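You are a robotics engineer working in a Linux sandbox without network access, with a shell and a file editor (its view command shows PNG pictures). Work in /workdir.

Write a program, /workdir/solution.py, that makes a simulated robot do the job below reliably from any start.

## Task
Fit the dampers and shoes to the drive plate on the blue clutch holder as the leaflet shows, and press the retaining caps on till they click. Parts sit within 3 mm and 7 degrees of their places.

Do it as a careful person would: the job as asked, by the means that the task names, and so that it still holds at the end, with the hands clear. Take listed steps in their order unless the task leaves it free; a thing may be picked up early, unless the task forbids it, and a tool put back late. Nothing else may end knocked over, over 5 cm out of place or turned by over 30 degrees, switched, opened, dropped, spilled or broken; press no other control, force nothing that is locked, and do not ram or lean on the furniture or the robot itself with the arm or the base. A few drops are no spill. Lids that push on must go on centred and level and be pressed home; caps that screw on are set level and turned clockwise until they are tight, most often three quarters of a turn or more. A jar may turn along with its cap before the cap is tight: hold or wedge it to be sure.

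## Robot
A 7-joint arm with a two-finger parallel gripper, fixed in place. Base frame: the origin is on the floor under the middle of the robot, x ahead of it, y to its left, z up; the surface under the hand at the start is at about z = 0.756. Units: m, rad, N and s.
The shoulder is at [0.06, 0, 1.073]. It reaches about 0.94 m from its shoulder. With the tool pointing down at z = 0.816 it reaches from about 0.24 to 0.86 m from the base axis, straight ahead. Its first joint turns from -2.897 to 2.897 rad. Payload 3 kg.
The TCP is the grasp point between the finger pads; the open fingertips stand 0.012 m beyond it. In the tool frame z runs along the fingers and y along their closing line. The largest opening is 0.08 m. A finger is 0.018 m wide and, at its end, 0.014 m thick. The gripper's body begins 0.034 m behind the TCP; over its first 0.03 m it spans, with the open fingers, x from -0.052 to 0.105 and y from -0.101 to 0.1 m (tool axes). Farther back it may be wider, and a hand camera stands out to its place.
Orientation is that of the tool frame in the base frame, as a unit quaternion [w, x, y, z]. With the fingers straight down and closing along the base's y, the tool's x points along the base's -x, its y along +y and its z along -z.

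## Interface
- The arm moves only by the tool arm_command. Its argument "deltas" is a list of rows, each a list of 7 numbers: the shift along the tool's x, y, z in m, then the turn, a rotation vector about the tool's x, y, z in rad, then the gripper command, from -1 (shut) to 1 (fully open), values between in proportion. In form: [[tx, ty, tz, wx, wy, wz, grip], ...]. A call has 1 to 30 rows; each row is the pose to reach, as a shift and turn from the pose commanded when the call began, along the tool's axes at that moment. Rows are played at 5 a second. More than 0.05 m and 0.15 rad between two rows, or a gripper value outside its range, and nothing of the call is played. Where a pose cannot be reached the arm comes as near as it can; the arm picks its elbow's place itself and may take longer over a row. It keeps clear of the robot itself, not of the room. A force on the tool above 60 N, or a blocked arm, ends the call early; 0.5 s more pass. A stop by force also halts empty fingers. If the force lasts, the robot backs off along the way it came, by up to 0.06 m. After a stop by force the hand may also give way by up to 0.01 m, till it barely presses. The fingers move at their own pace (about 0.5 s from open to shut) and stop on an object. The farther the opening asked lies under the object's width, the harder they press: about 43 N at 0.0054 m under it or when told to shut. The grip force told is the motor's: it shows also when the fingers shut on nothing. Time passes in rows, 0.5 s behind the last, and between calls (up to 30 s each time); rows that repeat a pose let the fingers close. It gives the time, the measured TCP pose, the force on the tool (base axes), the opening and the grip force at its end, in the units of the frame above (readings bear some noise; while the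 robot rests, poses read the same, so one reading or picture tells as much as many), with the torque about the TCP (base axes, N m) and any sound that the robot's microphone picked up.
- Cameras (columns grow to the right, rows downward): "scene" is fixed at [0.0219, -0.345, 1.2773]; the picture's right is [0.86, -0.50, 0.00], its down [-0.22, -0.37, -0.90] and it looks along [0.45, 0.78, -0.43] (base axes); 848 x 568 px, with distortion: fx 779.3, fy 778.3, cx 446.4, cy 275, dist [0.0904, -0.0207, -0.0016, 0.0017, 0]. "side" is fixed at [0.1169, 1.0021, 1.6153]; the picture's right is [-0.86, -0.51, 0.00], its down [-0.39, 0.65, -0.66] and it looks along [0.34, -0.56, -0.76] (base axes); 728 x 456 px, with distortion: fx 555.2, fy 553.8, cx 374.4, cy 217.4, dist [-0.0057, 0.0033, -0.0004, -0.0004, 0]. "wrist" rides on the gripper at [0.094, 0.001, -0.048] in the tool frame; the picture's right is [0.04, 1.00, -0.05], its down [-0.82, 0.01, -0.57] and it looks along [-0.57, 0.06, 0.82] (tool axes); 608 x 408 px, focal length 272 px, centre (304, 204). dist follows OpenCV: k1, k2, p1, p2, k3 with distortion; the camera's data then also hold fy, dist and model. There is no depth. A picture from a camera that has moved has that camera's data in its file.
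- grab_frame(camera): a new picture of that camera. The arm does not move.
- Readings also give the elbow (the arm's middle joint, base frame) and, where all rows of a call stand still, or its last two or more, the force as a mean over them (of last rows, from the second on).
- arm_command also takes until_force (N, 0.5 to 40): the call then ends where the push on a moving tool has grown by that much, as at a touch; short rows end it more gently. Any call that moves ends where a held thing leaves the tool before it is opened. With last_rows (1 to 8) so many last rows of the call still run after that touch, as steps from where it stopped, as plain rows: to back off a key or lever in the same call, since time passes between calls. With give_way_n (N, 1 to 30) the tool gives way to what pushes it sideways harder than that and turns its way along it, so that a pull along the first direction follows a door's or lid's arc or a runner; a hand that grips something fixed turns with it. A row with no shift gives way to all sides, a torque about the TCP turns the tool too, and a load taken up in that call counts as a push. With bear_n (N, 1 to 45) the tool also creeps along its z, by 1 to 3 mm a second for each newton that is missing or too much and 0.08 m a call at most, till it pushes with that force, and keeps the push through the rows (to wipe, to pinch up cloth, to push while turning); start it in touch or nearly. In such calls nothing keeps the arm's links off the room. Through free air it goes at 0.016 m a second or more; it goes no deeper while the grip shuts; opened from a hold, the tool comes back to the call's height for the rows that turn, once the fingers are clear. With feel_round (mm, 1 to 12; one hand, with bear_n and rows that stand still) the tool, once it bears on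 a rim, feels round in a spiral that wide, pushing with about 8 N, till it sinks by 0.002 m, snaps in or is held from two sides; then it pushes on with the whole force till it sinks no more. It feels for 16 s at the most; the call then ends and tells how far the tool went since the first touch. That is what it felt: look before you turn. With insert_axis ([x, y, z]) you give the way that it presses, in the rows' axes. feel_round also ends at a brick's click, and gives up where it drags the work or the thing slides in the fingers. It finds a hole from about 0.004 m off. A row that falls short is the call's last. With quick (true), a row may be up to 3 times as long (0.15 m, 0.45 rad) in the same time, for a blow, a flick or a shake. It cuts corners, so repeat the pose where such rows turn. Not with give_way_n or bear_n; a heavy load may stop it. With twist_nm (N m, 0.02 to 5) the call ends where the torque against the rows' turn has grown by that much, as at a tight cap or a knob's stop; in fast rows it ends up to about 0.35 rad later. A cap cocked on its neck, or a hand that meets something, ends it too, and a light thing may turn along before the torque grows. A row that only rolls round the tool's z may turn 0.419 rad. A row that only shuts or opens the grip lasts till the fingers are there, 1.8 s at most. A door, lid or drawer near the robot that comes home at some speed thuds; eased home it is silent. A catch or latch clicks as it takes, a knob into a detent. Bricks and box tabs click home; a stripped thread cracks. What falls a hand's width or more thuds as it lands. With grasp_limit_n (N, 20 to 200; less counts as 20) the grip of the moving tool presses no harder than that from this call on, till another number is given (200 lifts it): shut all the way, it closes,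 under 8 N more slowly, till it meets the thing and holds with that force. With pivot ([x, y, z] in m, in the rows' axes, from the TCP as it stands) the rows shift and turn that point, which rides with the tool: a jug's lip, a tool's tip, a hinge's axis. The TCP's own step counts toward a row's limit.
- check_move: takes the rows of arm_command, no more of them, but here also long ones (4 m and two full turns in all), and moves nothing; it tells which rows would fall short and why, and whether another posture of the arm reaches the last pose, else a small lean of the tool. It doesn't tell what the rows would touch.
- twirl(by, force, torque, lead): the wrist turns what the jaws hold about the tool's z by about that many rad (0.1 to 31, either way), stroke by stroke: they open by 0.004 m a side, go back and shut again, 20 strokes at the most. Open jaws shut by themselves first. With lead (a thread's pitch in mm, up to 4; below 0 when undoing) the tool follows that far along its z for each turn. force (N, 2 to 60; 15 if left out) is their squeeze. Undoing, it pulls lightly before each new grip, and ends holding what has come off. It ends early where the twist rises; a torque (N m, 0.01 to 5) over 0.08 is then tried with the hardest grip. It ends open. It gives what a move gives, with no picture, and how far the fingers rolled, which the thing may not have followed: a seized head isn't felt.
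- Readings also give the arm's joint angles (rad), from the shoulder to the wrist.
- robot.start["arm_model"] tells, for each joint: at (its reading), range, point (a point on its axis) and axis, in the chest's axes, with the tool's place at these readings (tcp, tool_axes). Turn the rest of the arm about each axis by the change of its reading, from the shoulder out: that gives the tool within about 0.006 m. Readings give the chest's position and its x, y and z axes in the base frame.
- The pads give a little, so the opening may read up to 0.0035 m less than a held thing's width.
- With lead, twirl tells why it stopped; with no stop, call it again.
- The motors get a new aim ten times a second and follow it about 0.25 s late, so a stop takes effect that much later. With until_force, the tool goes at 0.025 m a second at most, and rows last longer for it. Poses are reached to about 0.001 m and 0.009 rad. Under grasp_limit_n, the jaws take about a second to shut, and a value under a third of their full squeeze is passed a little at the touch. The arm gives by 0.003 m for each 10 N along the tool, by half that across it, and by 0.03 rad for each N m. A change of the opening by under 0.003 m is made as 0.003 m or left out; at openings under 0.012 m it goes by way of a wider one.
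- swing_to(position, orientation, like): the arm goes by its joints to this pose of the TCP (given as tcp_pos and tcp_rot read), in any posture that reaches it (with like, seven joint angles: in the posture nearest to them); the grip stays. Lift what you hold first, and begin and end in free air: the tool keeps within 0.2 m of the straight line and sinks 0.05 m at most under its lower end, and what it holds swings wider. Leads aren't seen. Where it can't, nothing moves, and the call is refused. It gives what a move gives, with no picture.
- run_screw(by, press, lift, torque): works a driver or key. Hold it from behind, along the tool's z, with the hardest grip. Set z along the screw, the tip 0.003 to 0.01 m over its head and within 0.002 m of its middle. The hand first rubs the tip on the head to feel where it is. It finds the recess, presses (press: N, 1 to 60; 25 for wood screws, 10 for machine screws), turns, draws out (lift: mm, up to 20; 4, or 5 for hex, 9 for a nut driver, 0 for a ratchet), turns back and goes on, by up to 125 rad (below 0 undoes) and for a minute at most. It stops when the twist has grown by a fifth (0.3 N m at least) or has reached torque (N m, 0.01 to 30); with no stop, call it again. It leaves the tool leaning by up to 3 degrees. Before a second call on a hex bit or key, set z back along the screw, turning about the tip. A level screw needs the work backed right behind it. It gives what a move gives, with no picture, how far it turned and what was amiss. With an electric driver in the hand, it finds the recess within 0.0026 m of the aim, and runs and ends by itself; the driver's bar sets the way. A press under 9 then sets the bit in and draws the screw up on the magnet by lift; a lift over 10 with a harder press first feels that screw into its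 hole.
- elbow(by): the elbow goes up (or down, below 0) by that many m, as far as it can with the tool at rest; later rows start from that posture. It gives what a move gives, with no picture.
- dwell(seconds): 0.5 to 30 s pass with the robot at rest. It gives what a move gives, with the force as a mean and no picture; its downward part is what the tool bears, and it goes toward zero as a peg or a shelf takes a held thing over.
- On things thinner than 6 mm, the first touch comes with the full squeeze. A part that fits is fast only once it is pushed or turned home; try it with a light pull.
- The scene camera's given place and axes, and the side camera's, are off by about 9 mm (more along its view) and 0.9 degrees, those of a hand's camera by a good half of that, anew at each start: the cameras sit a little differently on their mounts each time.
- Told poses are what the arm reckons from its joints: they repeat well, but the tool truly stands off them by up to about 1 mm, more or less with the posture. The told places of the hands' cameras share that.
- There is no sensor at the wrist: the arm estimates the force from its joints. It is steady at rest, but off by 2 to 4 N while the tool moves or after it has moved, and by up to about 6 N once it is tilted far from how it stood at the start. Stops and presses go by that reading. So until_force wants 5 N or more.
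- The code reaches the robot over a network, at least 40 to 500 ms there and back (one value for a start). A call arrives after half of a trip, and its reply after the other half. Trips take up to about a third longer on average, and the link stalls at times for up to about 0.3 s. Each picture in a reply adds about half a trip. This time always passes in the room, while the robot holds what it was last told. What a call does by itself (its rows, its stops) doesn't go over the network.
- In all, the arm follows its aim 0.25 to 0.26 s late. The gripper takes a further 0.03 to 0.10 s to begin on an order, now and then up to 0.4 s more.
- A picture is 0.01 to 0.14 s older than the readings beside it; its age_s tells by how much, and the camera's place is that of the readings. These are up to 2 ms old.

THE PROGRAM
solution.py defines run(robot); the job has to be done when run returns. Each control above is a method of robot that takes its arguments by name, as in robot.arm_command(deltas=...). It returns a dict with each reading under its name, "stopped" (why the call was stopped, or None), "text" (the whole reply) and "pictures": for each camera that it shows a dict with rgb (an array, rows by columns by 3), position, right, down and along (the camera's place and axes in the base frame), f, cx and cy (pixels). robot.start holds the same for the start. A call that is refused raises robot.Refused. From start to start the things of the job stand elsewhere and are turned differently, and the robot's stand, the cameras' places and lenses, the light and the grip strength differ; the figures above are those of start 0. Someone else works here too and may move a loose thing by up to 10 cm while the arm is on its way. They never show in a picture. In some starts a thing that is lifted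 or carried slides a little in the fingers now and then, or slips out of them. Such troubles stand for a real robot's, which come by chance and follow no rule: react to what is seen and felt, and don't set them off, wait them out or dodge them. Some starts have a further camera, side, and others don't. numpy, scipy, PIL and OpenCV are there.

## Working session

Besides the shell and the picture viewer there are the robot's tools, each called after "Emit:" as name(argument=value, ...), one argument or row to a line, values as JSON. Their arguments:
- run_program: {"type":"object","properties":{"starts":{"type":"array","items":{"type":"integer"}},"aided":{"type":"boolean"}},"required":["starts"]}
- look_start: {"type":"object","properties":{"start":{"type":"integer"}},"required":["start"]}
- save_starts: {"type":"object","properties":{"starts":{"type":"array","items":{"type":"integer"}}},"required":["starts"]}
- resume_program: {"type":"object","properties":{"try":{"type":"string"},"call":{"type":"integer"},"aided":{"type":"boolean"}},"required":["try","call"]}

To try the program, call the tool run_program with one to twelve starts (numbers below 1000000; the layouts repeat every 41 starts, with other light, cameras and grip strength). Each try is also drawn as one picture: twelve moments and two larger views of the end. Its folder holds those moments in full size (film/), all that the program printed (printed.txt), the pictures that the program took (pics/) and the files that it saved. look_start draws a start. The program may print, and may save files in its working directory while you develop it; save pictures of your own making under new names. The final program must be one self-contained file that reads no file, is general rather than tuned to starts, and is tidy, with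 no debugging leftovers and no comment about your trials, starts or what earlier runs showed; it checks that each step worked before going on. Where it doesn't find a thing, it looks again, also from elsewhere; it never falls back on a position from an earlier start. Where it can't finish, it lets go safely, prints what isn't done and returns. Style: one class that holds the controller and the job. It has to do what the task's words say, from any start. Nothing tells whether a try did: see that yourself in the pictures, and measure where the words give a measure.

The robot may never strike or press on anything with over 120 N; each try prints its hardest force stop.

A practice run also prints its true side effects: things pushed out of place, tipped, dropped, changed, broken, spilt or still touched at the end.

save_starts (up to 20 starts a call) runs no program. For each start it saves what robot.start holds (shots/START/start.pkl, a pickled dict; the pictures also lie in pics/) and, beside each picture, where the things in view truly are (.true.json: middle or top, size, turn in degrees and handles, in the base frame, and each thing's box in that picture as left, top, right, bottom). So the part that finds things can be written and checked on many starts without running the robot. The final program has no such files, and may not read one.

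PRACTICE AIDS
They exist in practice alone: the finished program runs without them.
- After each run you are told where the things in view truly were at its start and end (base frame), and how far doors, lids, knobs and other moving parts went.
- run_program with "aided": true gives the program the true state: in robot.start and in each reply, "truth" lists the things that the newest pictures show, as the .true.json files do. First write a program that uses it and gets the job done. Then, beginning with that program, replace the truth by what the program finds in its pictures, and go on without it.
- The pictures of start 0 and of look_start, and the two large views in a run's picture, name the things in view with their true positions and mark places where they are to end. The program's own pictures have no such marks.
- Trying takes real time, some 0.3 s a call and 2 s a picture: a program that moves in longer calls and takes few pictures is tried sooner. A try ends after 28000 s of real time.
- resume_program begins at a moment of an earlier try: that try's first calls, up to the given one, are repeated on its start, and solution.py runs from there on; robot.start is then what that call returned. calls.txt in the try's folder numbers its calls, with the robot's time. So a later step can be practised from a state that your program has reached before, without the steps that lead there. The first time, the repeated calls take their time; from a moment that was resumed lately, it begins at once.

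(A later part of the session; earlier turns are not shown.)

Emit:
run_program(
  starts=[588,590,592,594,597,599,601,603,605,607,27182,77777],
)

```text
start 588: the program ran to its end; ended at 1408 s after 721 calls; force stops 0; side effects: none; picture: runs/044_start588/film.png
truly, at the start (base frame, m): clutch holder middle [0.35, 0.621, 0.803], turned 112.0 degrees; rubber damper middle [0.492, 0.525, 0.785], turned -79.0 degrees; clutch shoe middle [0.189, 0.787, 0.786], turned -64.0 degrees; rubber damper middle [0.431, 0.474, 0.785], turned -3.0 degrees; clutch shoe middle [0.254, 0.72, 0.786], turned -78.0 degrees; rubber damper middle [0.572, 0.487, 0.785], turned -176.0 degrees; clutch shoe middle [0.335, 0.796, 0.786], turned -11.0 degrees; retaining cap middle [0.505, 0.492, 0.784], turned 27.0 degrees; retaining cap middle [0.455, 0.417, 0.784], turned -133.0 degrees; retaining cap middle [0.481, 0.453, 0.784], turned 148.0 degrees; damper board middle [0.496, 0.492, 0.773], turned -44.0 degrees
truly, at the end (base frame, m): clutch holder middle [0.349, 0.622, 0.803], turned 113.0 degrees; rubber damper middle [0.384, 0.646, 0.816], turned 154.0 degrees; clutch shoe middle [0.327, 0.652, 0.817], turned 83.0 degrees; rubber damper middle [0.31, 0.64, 0.816], turned 54.0 degrees; clutch shoe middle [0.334, 0.589, 0.817], turned -156.0 degrees; rubber damper middle [0.353, 0.579, 0.816], turned -149.0 degrees; clutch shoe middle [0.385, 0.625, 0.817], turned -37.0 degrees; retaining cap middle [0.306, 0.603, 0.832], turned 47.0 degrees; retaining cap middle [0.354, 0.668, 0.832], turned -110.0 degrees; retaining cap middle [0.386, 0.594, 0.832], turned -136.0 degrees; damper board middle [0.496, 0.492, 0.773], turned -44.0 degrees
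Setback: the part slipped out of the fingers.
Setback: no loose damper is to be seen.
Setback: there is no room or reach for the hand.
Setback: the part slipped out of the fingers.
All dampers, shoes and caps are fitted.

start 590: the program ran to its end; ended at 1007 s after 540 calls; force stops 0; side effects: none; picture: runs/044_start590/film.png
truly, at the start (base frame, m): clutch holder middle [0.333, 0.486, 0.788], turned -11.0 degrees; rubber damper middle [0.435, 0.28, 0.775], turned 80.0 degrees; clutch shoe middle [0.11, 0.575, 0.775], turned 59.0 degrees; rubber damper middle [0.303, 0.349, 0.765], turned 162.0 degrees; clutch shoe middle [0.176, 0.656, 0.775], turned -80.0 degrees; rubber damper middle [0.446, 0.334, 0.775], turned -128.0 degrees; clutch shoe middle [0.242, 0.666, 0.775], turned 140.0 degrees; retaining cap middle [0.466, 0.385, 0.774], turned 163.0 degrees; retaining cap middle [0.406, 0.437, 0.764], turned -118.0 degrees; retaining cap middle [0.491, 0.328, 0.774], turned -140.0 degrees; damper board middle [0.43, 0.329, 0.764], turned -33.0 degrees; rag middle [0.712, 0.319, 0.777], its own corners [[0.701, 0.325, 0.768], [0.742, 0.325, 0.759], [0.823, 0.435, 0.76], [0.611, 0.339, 0.764]], 45% lying open; broken clip middle [0.476, 0.534, 0.76], turned -72.0 degrees
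truly, at the end (base frame, m): clutch holder middle [0.331, 0.486, 0.788], turned -11.0 degrees; rubber damper middle [0.363, 0.504, 0.8], turned 17.0 degrees; clutch shoe middle [0.315, 0.513, 0.801], turned 77.0 degrees; rubber damper middle [0.332, 0.449, 0.8], turned 169.0 degrees; clutch shoe middle [0.316, 0.459, 0.801], turned -162.0 degrees; rubber damper middle [0.299, 0.504, 0.8], turned -60.0 degrees; clutch shoe middle [0.362, 0.486, 0.801], turned -41.0 degrees; retaining cap middle [0.294, 0.473, 0.813], turned -176.0 degrees; retaining cap middle [0.361, 0.459, 0.813], turned -175.0 degrees; retaining cap middle [0.339, 0.525, 0.813], turned -107.0 degrees; damper board middle [0.43, 0.329, 0.764], turned -33.0 degrees; broken clip middle [0.476, 0.534, 0.76], turned -72.0 degrees; shoe board middle [0.17, 0.652, 0.763], turned -44.0 degrees
Setback: the damper is no longer where it was.
Setback: the part slipped out of the fingers.
Setback: the part slipped out of the fingers.
All dampers, shoes and caps are fitted.

start 592: the program ran to its end; ended at 681 s after 435 calls; force stops 0; side effects: none; picture: runs/044_start592/film.png
truly, at the start (base frame, m): clutch holder middle [0.351, 0.509, 0.79], turned -38.0 degrees; rubber damper middle [0.476, 0.32, 0.775], turned 48.0 degrees; clutch shoe middle [0.137, 0.544, 0.776], turned 91.0 degrees; rubber damper middle [0.453, 0.36, 0.775], turned 15.0 degrees; clutch shoe middle [0.214, 0.607, 0.776], turned 83.0 degrees; rubber damper middle [0.445, 0.257, 0.775], turned 129.0 degrees; clutch shoe middle [0.249, 0.714, 0.776], turned -92.0 degrees; retaining cap middle [0.409, 0.383, 0.765], turned -18.0 degrees; retaining cap middle [0.433, 0.288, 0.774], turned -144.0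 degrees; retaining cap middle [0.533, 0.345, 0.774], turned -94.0 degrees
truly, at the end (base frame, m): clutch holder middle [0.393, 0.581, 0.79], turned -38.0 degrees; rubber damper middle [0.431, 0.583, 0.802], turned -10.0 degrees; clutch shoe middle [0.366, 0.563, 0.803], turned 171.0 degrees; rubber damper middle [0.371, 0.612, 0.802], turned 50.0 degrees; clutch shoe middle [0.391, 0.613, 0.803], turned 52.0 degrees; rubber damper middle [0.376, 0.547, 0.802], turned 102.0 degrees; clutch shoe middle [0.422, 0.567, 0.803], turned -69.0 degrees; retaining cap middle [0.408, 0.543, 0.816], turned 29.0 degrees; retaining cap middle [0.352, 0.587, 0.816], turned -144.0 degrees; retaining cap middle [0.418, 0.613, 0.816], turned -60.0 degrees; damper board middle [0.486, 0.304, 0.764], turned -11.0 degrees; shoe board middle [0.224, 0.613, 0.764], turned -42.0 degrees; broken clip middle [0.484, 0.51, 0.761], turned -8.0 degrees
Setback: the part slipped out of the fingers.
All dampers, shoes and caps are fitted.

start 594: the program ran to its end; ended at 694 s after 413 calls; force stops 0; side effects: none; picture: runs/044_start594/film.png
truly, at the start (base frame, m): clutch holder middle [0.33, 0.495, 0.783], turned -131.0 degrees; rubber damper middle [0.424, 0.37, 0.768], turned -51.0 degrees; clutch shoe middle [0.064, 0.548, 0.769], turned 167.0 degrees; rubber damper middle [0.487, 0.428, 0.758], turned -72.0 degrees; clutch shoe middle [0.163, 0.521, 0.769], turned -116.0 degrees; rubber damper middle [0.356, 0.356, 0.768], turned -115.0 degrees; clutch shoe middle [0.15, 0.712, 0.769], turned 43.0 degrees; retaining cap middle [0.393, 0.407, 0.767], turned -72.0 degrees; retaining cap middle [0.336, 0.385, 0.767], turned -93.0 degrees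; retaining cap middle [0.316, 0.31, 0.757], turned -31.0 degrees; shoe board middle [0.154, 0.612, 0.757], turned -40.0 degrees
truly, at the end (base frame, m): clutch holder middle [0.33, 0.494, 0.783], turned -130.0 degrees; rubber damper middle [0.363, 0.515, 0.796], turned -89.0 degrees; clutch shoe middle [0.363, 0.495, 0.797], turned -41.0 degrees; rubber damper middle [0.331, 0.455, 0.796], turned -55.0 degrees; clutch shoe middle [0.314, 0.465, 0.797], turned -159.0 degrees; rubber damper middle [0.295, 0.512, 0.796], turned -81.0 degrees; clutch shoe middle [0.312, 0.522, 0.797], turned 81.0 degrees; retaining cap middle [0.337, 0.536, 0.81], turned -64.0 degrees; retaining cap middle [0.362, 0.467, 0.81], turned -98.0 degrees; retaining cap middle [0.29, 0.48, 0.81], turned -13.0 degrees; damper board middle [0.404, 0.378, 0.757], turned -45.0 degrees; shoe board middle [0.154, 0.612, 0.757], turned -40.0 degrees; broken clip middle [0.429, 0.598, 0.753], turned 173.0 degrees
All dampers, shoes and caps are fitted.

start 597: the program ran to its end; ended at 642 s after 366 calls; force stops 0; side effects: none; picture: runs/044_start597/film.png
truly, at the start (base frame, m): clutch holder middle [0.405, 0.447, 0.79], turned -100.0 degrees; rubber damper middle [0.391, 0.339, 0.776], turned -136.0 degrees; clutch shoe middle [0.238, 0.586, 0.775], turned -102.0 degrees; rubber damper middle [0.528, 0.278, 0.765], turned 43.0 degrees; clutch shoe middle [0.328, 0.622, 0.777], turned -1.0 degrees; rubber damper middle [0.521, 0.405, 0.765], turned 142.0 degrees; clutch shoe middle [0.4, 0.679, 0.777], turned 110.0 degrees; retaining cap middle [0.416, 0.298, 0.775], turned 54.0 degrees; retaining cap middle [0.56, 0.356, 0.765], turned -18.0 degrees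; retaining cap middle [0.466, 0.239, 0.765], turned -27.0 degrees; damper board middle [0.457, 0.319, 0.764], turned -60.0 degrees; broken clip middle [0.542, 0.492, 0.761], turned -103.0 degrees; shoe board middle [0.351, 0.626, 0.764], turned -58.0 degrees
truly, at the end (base frame, m): clutch holder middle [0.404, 0.448, 0.79], turned -99.0 degrees; rubber damper middle [0.425, 0.416, 0.802], turned -97.0 degrees; clutch shoe middle [0.375, 0.462, 0.803], turned 112.0 degrees; rubber damper middle [0.366, 0.445, 0.802], turned 79.0 degrees; clutch shoe middle [0.406, 0.416, 0.803], turned -128.0 degrees; rubber damper middle [0.421, 0.482, 0.802], turned 145.0 degrees; clutch shoe middle [0.431, 0.465, 0.803], turned -8.0 degrees; retaining cap middle [0.445, 0.441, 0.816], turned 64.0 degrees; retaining cap middle [0.378, 0.415, 0.816], turned -6.0 degrees; retaining cap middle [0.389, 0.486, 0.816], turned 78.0 degrees; damper board middle [0.457, 0.319, 0.764], turned -60.0 degrees; shoe board middle [0.351, 0.626, 0.764], turned -58.0 degrees; broken clip middle [0.542, 0.492, 0.761], turned -103.0 degrees
All dampers, shoes and caps are fitted.

start 599: the program ran to its end; ended at 655 s after 373 calls; force stops 0; side effects: none; picture: runs/044_start599/film.png
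truly, at the start (base frame, m): clutch holder middle [0.464, 0.404, 0.799], turned -154.0 degrees; rubber damper middle [0.545, 0.252, 0.784], turned -46.0 degrees; clutch shoe middle [0.322, 0.537, 0.786], turned 142.0 degrees; rubber damper middle [0.507, 0.224, 0.784], turned -173.0 degrees; clutch shoe middle [0.444, 0.625, 0.786], turned -2.0 degrees; rubber damper middle [0.497, 0.294, 0.775], turned -163.0 degrees; clutch shoe middle [0.501, 0.565, 0.786], turned -96.0 degrees; retaining cap middle [0.584, 0.267, 0.783], turned 16.0 degrees; retaining cap middle [0.605, 0.294, 0.783], turned -116.0 degrees; retaining cap middle [0.635, 0.264, 0.783], turned 1.0 degrees
truly, at the end (base frame, m): clutch holder middle [0.46, 0.403, 0.799], turned -155.0 degrees; rubber damper middle [0.445, 0.368, 0.811], turned -38.0 degrees; clutch shoe middle [0.435, 0.383, 0.812], turned 175.0 degrees; rubber damper middle [0.497, 0.407, 0.811], turned 139.0 degrees; clutch shoe middle [0.489, 0.389, 0.812], turned -66.0 degrees; rubber damper middle [0.437, 0.433, 0.811], turned -155.0 degrees; clutch shoe middle [0.456, 0.433, 0.812], turned 56.0 degrees; retaining cap middle [0.42, 0.406, 0.824], turned 43.0 degrees; retaining cap middle [0.483, 0.436, 0.824], turned -103.0 degrees; retaining cap middle [0.477, 0.366, 0.824], turned 17.0 degrees; shoe board middle [0.402, 0.556, 0.774], turned -51.0 degrees; damper board middle [0.584, 0.23, 0.773], turned -44.0 degrees
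All dampers, shoes and caps are fitted.

start 601: the program ran to its end; ended at 614 s after 351 calls; force stops 0; side effects: none; picture: runs/044_start601/film.png
truly, at the start (base frame, m): clutch holder middle [0.459, 0.191, 0.784], turned -46.0 degrees; rubber damper middle [0.608, 0.012, 0.767], turned -26.0 degrees; clutch shoe middle [0.321, 0.424, 0.768], turned 67.0 degrees; rubber damper middle [0.474, 0.091, 0.767], turned -117.0 degrees; clutch shoe middle [0.449, 0.383, 0.768], turned 137.0 degrees; rubber damper middle [0.603, 0.106, 0.767], turned 19.0 degrees; clutch shoe middle [0.494, 0.464, 0.768], turned -55.0 degrees; retaining cap middle [0.482, -0.005, 0.766], turned 121.0 degrees; retaining cap middle [0.544, 0.103, 0.766], turned 142.0 degrees; retaining cap middle [0.459, 0.075, 0.766], turned -89.0 degrees; shoe board middle [0.438, 0.398, 0.756], turned -77.0 degrees; broken clip middle [0.624, 0.217, 0.753], turned -75.0 degrees; damper board middle [0.537, 0.046, 0.756], turned -84.0 degrees
truly, at the end (base frame, m): clutch holder middle [0.46, 0.19, 0.785], turned -49.0 degrees; rubber damper middle [0.443, 0.228, 0.798], turned 45.0 degrees; clutch shoe middle [0.428, 0.176, 0.799], turned 162.0 degrees; rubber damper middle [0.501, 0.185, 0.798], turned 159.0 degrees; clutch shoe middle [0.464, 0.224, 0.799], turned 42.0 degrees; rubber damper middle [0.435, 0.157, 0.798], turned 38.0 degrees; clutch shoe middle [0.488, 0.169, 0.799], turned -78.0 degrees; retaining cap middle [0.493, 0.219, 0.812], turned 148.0 degrees; retaining cap middle [0.469, 0.146, 0.812], turned 170.0 degrees; retaining cap middle [0.417, 0.204, 0.812], turned -114.0 degrees; damper board middle [0.537, 0.046, 0.756], turned -84.0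 degrees; broken clip middle [0.624, 0.217, 0.753], turned -75.0 degrees; shoe board middle [0.438, 0.398, 0.756], turned -77.0 degrees
All dampers, shoes and caps are fitted.

start 603: the program ran to its end; ended at 675 s after 402 calls; force stops 0; side effects: none; picture: runs/044_start603/film.png
truly, at the start (base frame, m): clutch holder middle [0.648, 0.209, 0.801], turned 72.0 degrees; rubber damper middle [0.471, 0.082, 0.785], turned -111.0 degrees; clutch shoe middle [0.517, 0.405, 0.786], turned -27.0 degrees; rubber damper middle [0.496, 0.117, 0.774], turned -112.0 degrees; clutch shoe middle [0.616, 0.351, 0.786], turned -147.0 degrees; rubber damper middle [0.651, 0.001, 0.774], turned -99.0 degrees; clutch shoe middle [0.703, 0.429, 0.784], turned 51.0 degrees; retaining cap middle [0.578, 0.001, 0.784], turned -146.0 degrees; retaining cap middle [0.615, -0.027, 0.773], turned -43.0 degrees; retaining cap middle [0.56, 0.072, 0.784], turned -114.0 degrees; shoe board middle [0.606, 0.367, 0.773], turned -100.0 degrees
truly, at the end (base frame, m): clutch holder middle [0.648, 0.21, 0.801], turned 72.0 degrees; rubber damper middle [0.623, 0.176, 0.814], turned -113.0 degrees; clutch shoe middle [0.652, 0.244, 0.815], turned 42.0 degrees; rubber damper middle [0.631, 0.248, 0.814], turned -127.0 degrees; clutch shoe middle [0.676, 0.189, 0.815], turned -79.0 degrees; rubber damper middle [0.689, 0.205, 0.814], turned -130.0 degrees; clutch shoe middle [0.616, 0.196, 0.815], turned 161.0 degrees; retaining cap middle [0.681, 0.239, 0.828], turned -118.0 degrees; retaining cap middle [0.605, 0.224, 0.828], turned 36.0 degrees; retaining cap middle [0.657, 0.166, 0.828], turned -112.0 degrees; damper board middle [0.553, 0.046,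 0.773], turned -79.0 degrees; shoe board middle [0.606, 0.367, 0.773], turned -100.0 degrees; broken clip middle [0.74, 0.136, 0.769], turned -95.0 degrees
All dampers, shoes and caps are fitted.

start 605: the program ran to its end; ended at 667 s after 353 calls; force stops 0; side effects: none; picture: runs/044_start605/film.png
truly, at the start (base frame, m): clutch holder middle [0.58, 0.038, 0.797], turned 80.0 degrees; rubber damper middle [0.627, -0.093, 0.782], turned 152.0 degrees; clutch shoe middle [0.534, 0.302, 0.778], turned -50.0 degrees; rubber damper middle [0.536, -0.086, 0.782], turned -148.0 degrees; clutch shoe middle [0.641, 0.259, 0.784], turned 94.0 degrees; rubber damper middle [0.624, -0.175, 0.773], turned -53.0 degrees; clutch shoe middle [0.753, 0.204, 0.78], turned 115.0 degrees; retaining cap middle [0.67, -0.175, 0.772], turned 80.0 degrees; retaining cap middle [0.516, -0.164, 0.772], turned -80.0 degrees; retaining cap middle [0.586, -0.125, 0.781], turned -31.0 degrees; damper board middle [0.597, -0.095, 0.771], turned -75.0 degrees
truly, at the end (base frame, m): clutch holder middle [0.583, 0.039, 0.797], turned 79.0 degrees; rubber damper middle [0.564, 0.006, 0.809], turned 177.0 degrees; clutch shoe middle [0.555, 0.022, 0.81], turned 168.0 degrees; rubber damper middle [0.563, 0.071, 0.809], turned -61.0 degrees; clutch shoe middle [0.61, 0.023, 0.81], turned -72.0 degrees; rubber damper middle [0.62, 0.039, 0.809], turned -21.0 degrees; clutch shoe middle [0.582, 0.071, 0.81], turned 48.0 degrees; retaining cap middle [0.61, 0.069, 0.823], turned 103.0 degrees; retaining cap middle [0.543, 0.047, 0.823], turned -93.0 degrees; retaining cap middle [0.596, 0.0, 0.823], turned -11.0 degrees; damper board middle [0.597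, -0.094, 0.771], turned -75.0 degrees; shoe board middle [0.645, 0.237, 0.772], turned -100.0 degrees; broken clip middle [0.761, -0.012, 0.769], turned -63.0 degrees
All dampers, shoes and caps are fitted.

start 607: the program ran to its end; ended at 549 s after 354 calls; force stops 0; side effects: none; picture: runs/044_start607/film.png
truly, at the start (base frame, m): clutch holder middle [0.302, 0.497, 0.789], turned 176.0 degrees; rubber damper middle [0.344, 0.321, 0.774], turned -171.0 degrees; clutch shoe middle [0.12, 0.575, 0.774], turned 41.0 degrees; rubber damper middle [0.435, 0.381, 0.774], turned -127.0 degrees; clutch shoe middle [0.176, 0.625, 0.774], turned -18.0 degrees; rubber damper middle [0.345, 0.352, 0.774], turned 3.0 degrees; clutch shoe middle [0.272, 0.672, 0.774], turned 149.0 degrees; retaining cap middle [0.442, 0.323, 0.773], turned 8.0 degrees; retaining cap middle [0.381, 0.411, 0.773], turned -41.0 degrees; retaining cap middle [0.322, 0.276, 0.762], turned 129.0 degrees; shoe board middle [0.183, 0.616, 0.761], turned -45.0 degrees; broken clip middle [0.447, 0.501, 0.758], turned -99.0 degrees; damper board middle [0.408, 0.359, 0.762], turned -40.0 degrees
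truly, at the end (base frame, m): clutch holder middle [0.302, 0.497, 0.789], turned 177.0 degrees; rubber damper middle [0.27, 0.471, 0.802], turned 156.0 degrees; clutch shoe middle [0.269, 0.491, 0.803], turned 148.0 degrees; rubber damper middle [0.295, 0.536, 0.802], turned -97.0 degrees; clutch shoe middle [0.323, 0.47, 0.803], turned -94.0 degrees; rubber damper middle [0.339, 0.482, 0.802], turned 71.0 degrees; clutch shoe middle [0.314, 0.528, 0.803], turned 28.0 degrees; retaining cap middle [0.265, 0.52, 0.816], turned 36.0 degrees; retaining cap middle [0.299, 0.453, 0.816], turned -73.0 degrees; retaining cap middle [0.34, 0.516, 0.816], turned 139.0 degrees; damper board middle [0.408, 0.359, 0.762], turned -40.0 degrees; broken clip middle [0.447, 0.501, 0.758], turned -99.0 degrees; shoe board middle [0.183, 0.616, 0.761], turned -45.0 degrees
All dampers, shoes and caps are fitted.

start 27182: the program ran to its end; ended at 694 s after 438 calls; force stops 0; side effects: none; picture: runs/044_start27182/film.png
truly, at the start (base frame, m): clutch holder middle [0.535, 0.429, 0.785], turned 129.0 degrees; rubber damper middle [0.566, 0.212, 0.771], turned 100.0 degrees; clutch shoe middle [0.494, 0.593, 0.771], turned 114.0 degrees; rubber damper middle [0.565, 0.341, 0.761], turned -50.0 degrees; clutch shoe middle [0.451, 0.511, 0.771], turned 94.0 degrees; rubber damper middle [0.559, 0.169, 0.761], turned 12.0 degrees; clutch shoe middle [0.459, 0.684, 0.771], turned -172.0 degrees; retaining cap middle [0.528, 0.157, 0.76], turned 84.0 degrees; retaining cap middle [0.632, 0.316, 0.77], turned -105.0 degrees; retaining cap middle [0.637, 0.285, 0.77], turned 95.0 degrees; shoe board middle [0.424, 0.568, 0.759], turned -52.0 degrees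; damper board middle [0.589, 0.25, 0.76], turned -78.0 degrees
truly, at the end (base frame, m): clutch holder middle [0.534, 0.429, 0.785], turned 131.0 degrees; rubber damper middle [0.548, 0.394, 0.797], turned 149.0 degrees; clutch shoe middle [0.53, 0.397, 0.798], turned -140.0 degrees; rubber damper middle [0.557, 0.459, 0.797], turned -124.0 degrees; clutch shoe middle [0.563, 0.441, 0.798], turned -18.0 degrees; rubber damper middle [0.496, 0.434, 0.797], turned -145.0 degrees; clutch shoe middle [0.508, 0.448, 0.798], turned 100.0 degrees; retaining cap middle [0.572, 0.415, 0.811], turned 74.0 degrees; retaining cap middle [0.526, 0.469, 0.811], turned -89.0 degrees; retaining cap middle [0.503, 0.402, 0.811], turned 81.0 degrees; damper board middle [0.589, 0.25, 0.76], turned -78.0 degrees; shoe board middle [0.424, 0.568, 0.759], turned -52.0 degrees
All dampers, shoes and caps are fitted.

start 77777: the program ran to its end; ended at 601 s after 369 calls; force stops 0; side effects: none; picture: runs/044_start77777/film.png
truly, at the start (base frame, m): clutch holder middle [0.424, 0.302, 0.788], turned -172.0 degrees; rubber damper middle [0.434, 0.124, 0.773], turned 129.0 degrees; clutch shoe middle [0.34, 0.517, 0.774], turned -133.0 degrees; rubber damper middle [0.403, 0.172, 0.773], turned -38.0 degrees; clutch shoe middle [0.428, 0.512, 0.774], turned -25.0 degrees; rubber damper middle [0.477, 0.105, 0.773], turned 145.0 degrees; clutch shoe middle [0.548, 0.45, 0.764], turned -46.0 degrees; retaining cap middle [0.511, 0.096, 0.772], turned 34.0 degrees; retaining cap middle [0.557, 0.128, 0.772], turned -115.0 degrees; retaining cap middle [0.592, 0.127, 0.762], turned -138.0 degrees; shoe board middle [0.416, 0.51, 0.762], turned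 -84.0 degrees
truly, at the end (base frame, m): clutch holder middle [0.423, 0.301, 0.788], turned -172.0 degrees; rubber damper middle [0.409, 0.338, 0.8], turned -179.0 degrees; clutch shoe middle [0.392, 0.29, 0.801], turned 159.0 degrees; rubber damper middle [0.398, 0.271, 0.8], turned -37.0 degrees; clutch shoe middle [0.448, 0.28, 0.801], turned -81.0 degrees; rubber damper middle [0.462, 0.295, 0.8], turned 90.0 degrees; clutch shoe middle [0.428, 0.333, 0.801], turned 39.0 degrees; retaining cap middle [0.429, 0.259, 0.814], turned 61.0 degrees; retaining cap middle [0.384, 0.317, 0.814], turned -88.0 degrees; retaining cap middle [0.456, 0.327, 0.814], turned -115.0 degrees; damper board middle [0.483, 0.151, 0.762], turned -77.0 degrees; shoe board middle [0.416, 0.51, 0.762], turned -84.0 degrees; broken clip middle [0.603, 0.35, 0.758], turned -93.0 degrees
All dampers, shoes and caps are fitted.
```

View /workdir/runs/044_start592/film.png

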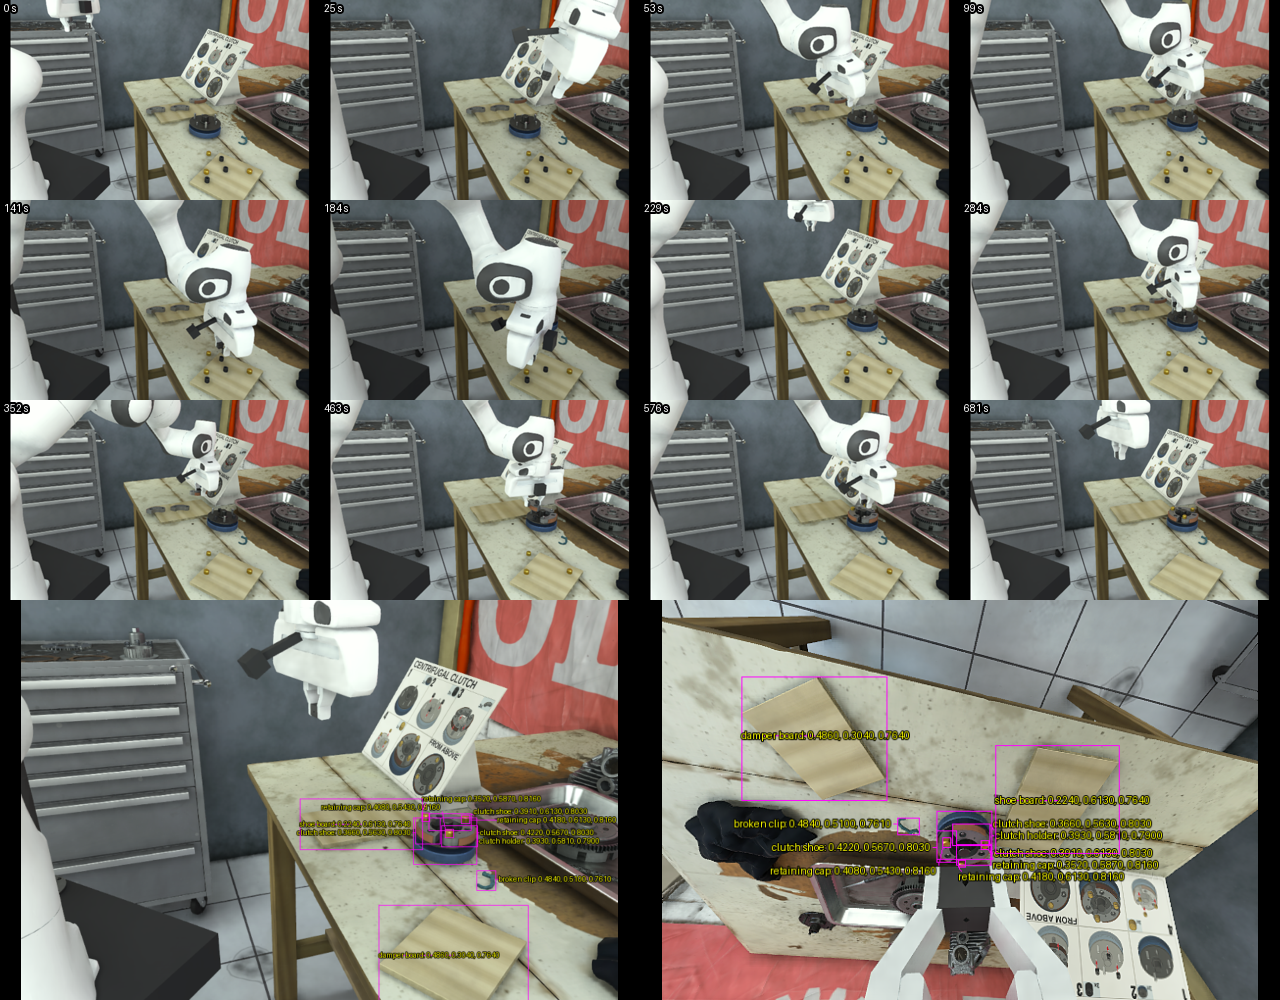

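View /workdir/runs/044_start588/film.png

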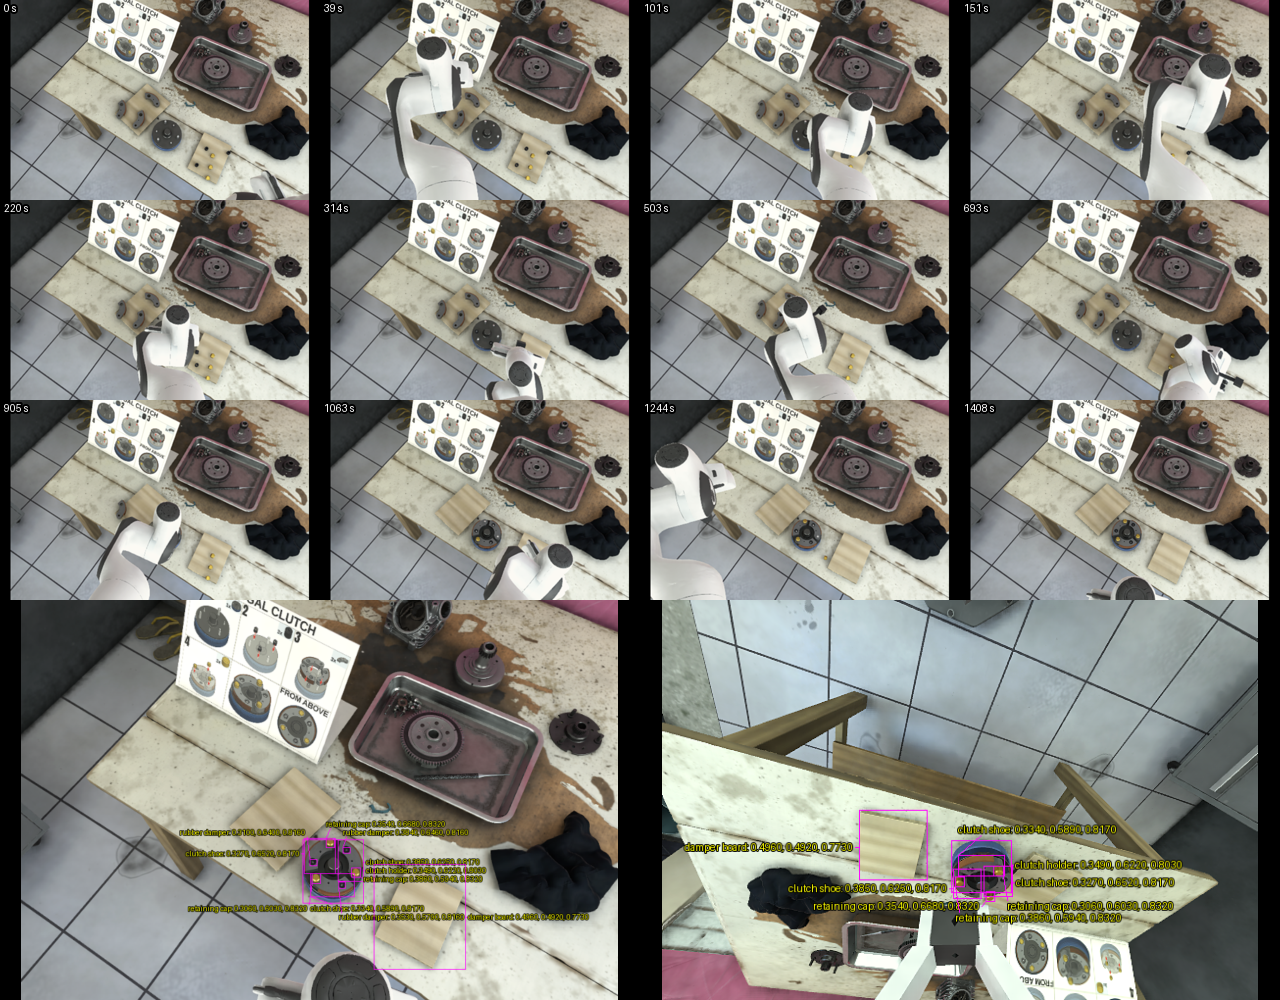

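```bash
cd /workdir; for r in runs/043_* runs/044_*; do cmp -s $r/solution.py solution.py && s=same || s=DIFF; echo $r $s slips=$(grep -c slipped $r/printed.txt) thud=$(grep -ci thud $r/calls.txt) "$(tail -1 $r/printed.txt)"; done; grep -nE "open\(|pickle|truth|imwrite|note\(" solution.py; grep -nE "^\s*#" solution.py; grep -nE "^class |^def run" solution.py; head -5 runs/044_start592/calls.txt | cut -c1-200; ls runs/044_start592/film
```

```text
runs/043_start432 same slips=0 thud=0 All dampers, shoes and caps are fitted.
runs/043_start473 same slips=0 thud=0 All dampers, shoes and caps are fitted.
runs/043_start514 same slips=1 thud=0 All dampers, shoes and caps are fitted.
runs/043_start52871 same slips=0 thud=0 All dampers, shoes and caps are fitted.
runs/044_start27182 same slips=0 thud=0 All dampers, shoes and caps are fitted.
runs/044_start588 same slips=2 thud=0 All dampers, shoes and caps are fitted.
runs/044_start590 same slips=2 thud=0 All dampers, shoes and caps are fitted.
runs/044_start592 same slips=1 thud=0 All dampers, shoes and caps are fitted.
runs/044_start594 same slips=0 thud=0 All dampers, shoes and caps are fitted.
runs/044_start597 same slips=0 thud=0 All dampers, shoes and caps are fitted.
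runs/044_start599 same slips=0 thud=0 All dampers, shoes and caps are fitted.
runs/044_start601 same slips=0 thud=0 All dampers, shoes and caps are fitted.
runs/044_start603 same slips=0 thud=0 All dampers, shoes and caps are fitted.
runs/044_start605 same slips=0 thud=0 All dampers, shoes and caps are fitted.
runs/044_start607 same slips=0 thud=0 All dampers, shoes and caps are fitted.
runs/044_start77777 same slips=0 thud=0 All dampers, shoes and caps are fitted.
31:# The clutch; its common scale is measured at each start. Tops count from the bench.
41:# The plan of the bench on which parts and free room are sought.
44:# Search widths, in pixels, for the rounds of a fit.
155:    # ------------------------------------------------------------------ moving
156:    # Rows count from the pose last commanded, so that pose is kept as self.aim.
231:    # ------------------------------------------------------------------ pictures
337:    # ------------------------------------------------------------------ shapes
338:    # A shape has edges, (points, is a convex body whose outline counts), and solids,
339:    # upright cylinders (x, y, bottom, top, radius) that hide what is behind them.
405:    # ------------------------------------------------------------------ finding things roughly
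507:    # ------------------------------------------------------------------ fitting shapes to edges
678:    # ------------------------------------------------------------------ looking
955:    # ------------------------------------------------------------------ room and reach
956:    # Obstacles are points (x, y, z, the room to leave round them).
1081:    # ------------------------------------------------------------------ grasps
1082:    # A grasp is ready if the part can be fitted as it is then held. gap is the room between the
1083:    # open fingers and the part, and spare is how far short of its depth the hand may stop.
1159:    # ------------------------------------------------------------------ handling parts
1365:    # ------------------------------------------------------------------ fitting parts
1518:    # ------------------------------------------------------------------ the job
131:class ClutchFitter:
1573:def run(robot):
1 0.1 s grab_frame
2 5.6 s arm_command
3 7.7 s arm_command
4 7.8 s grab_frame
5 10.4 s arm_command
00_0s.png
01_25s.png
02_53s.png
03_99s.png
04_141s.png
05_184s.png
06_229s.png
07_284s.png
08_352s.png
09_463s.png
10_576s.png
11_681s.png
```

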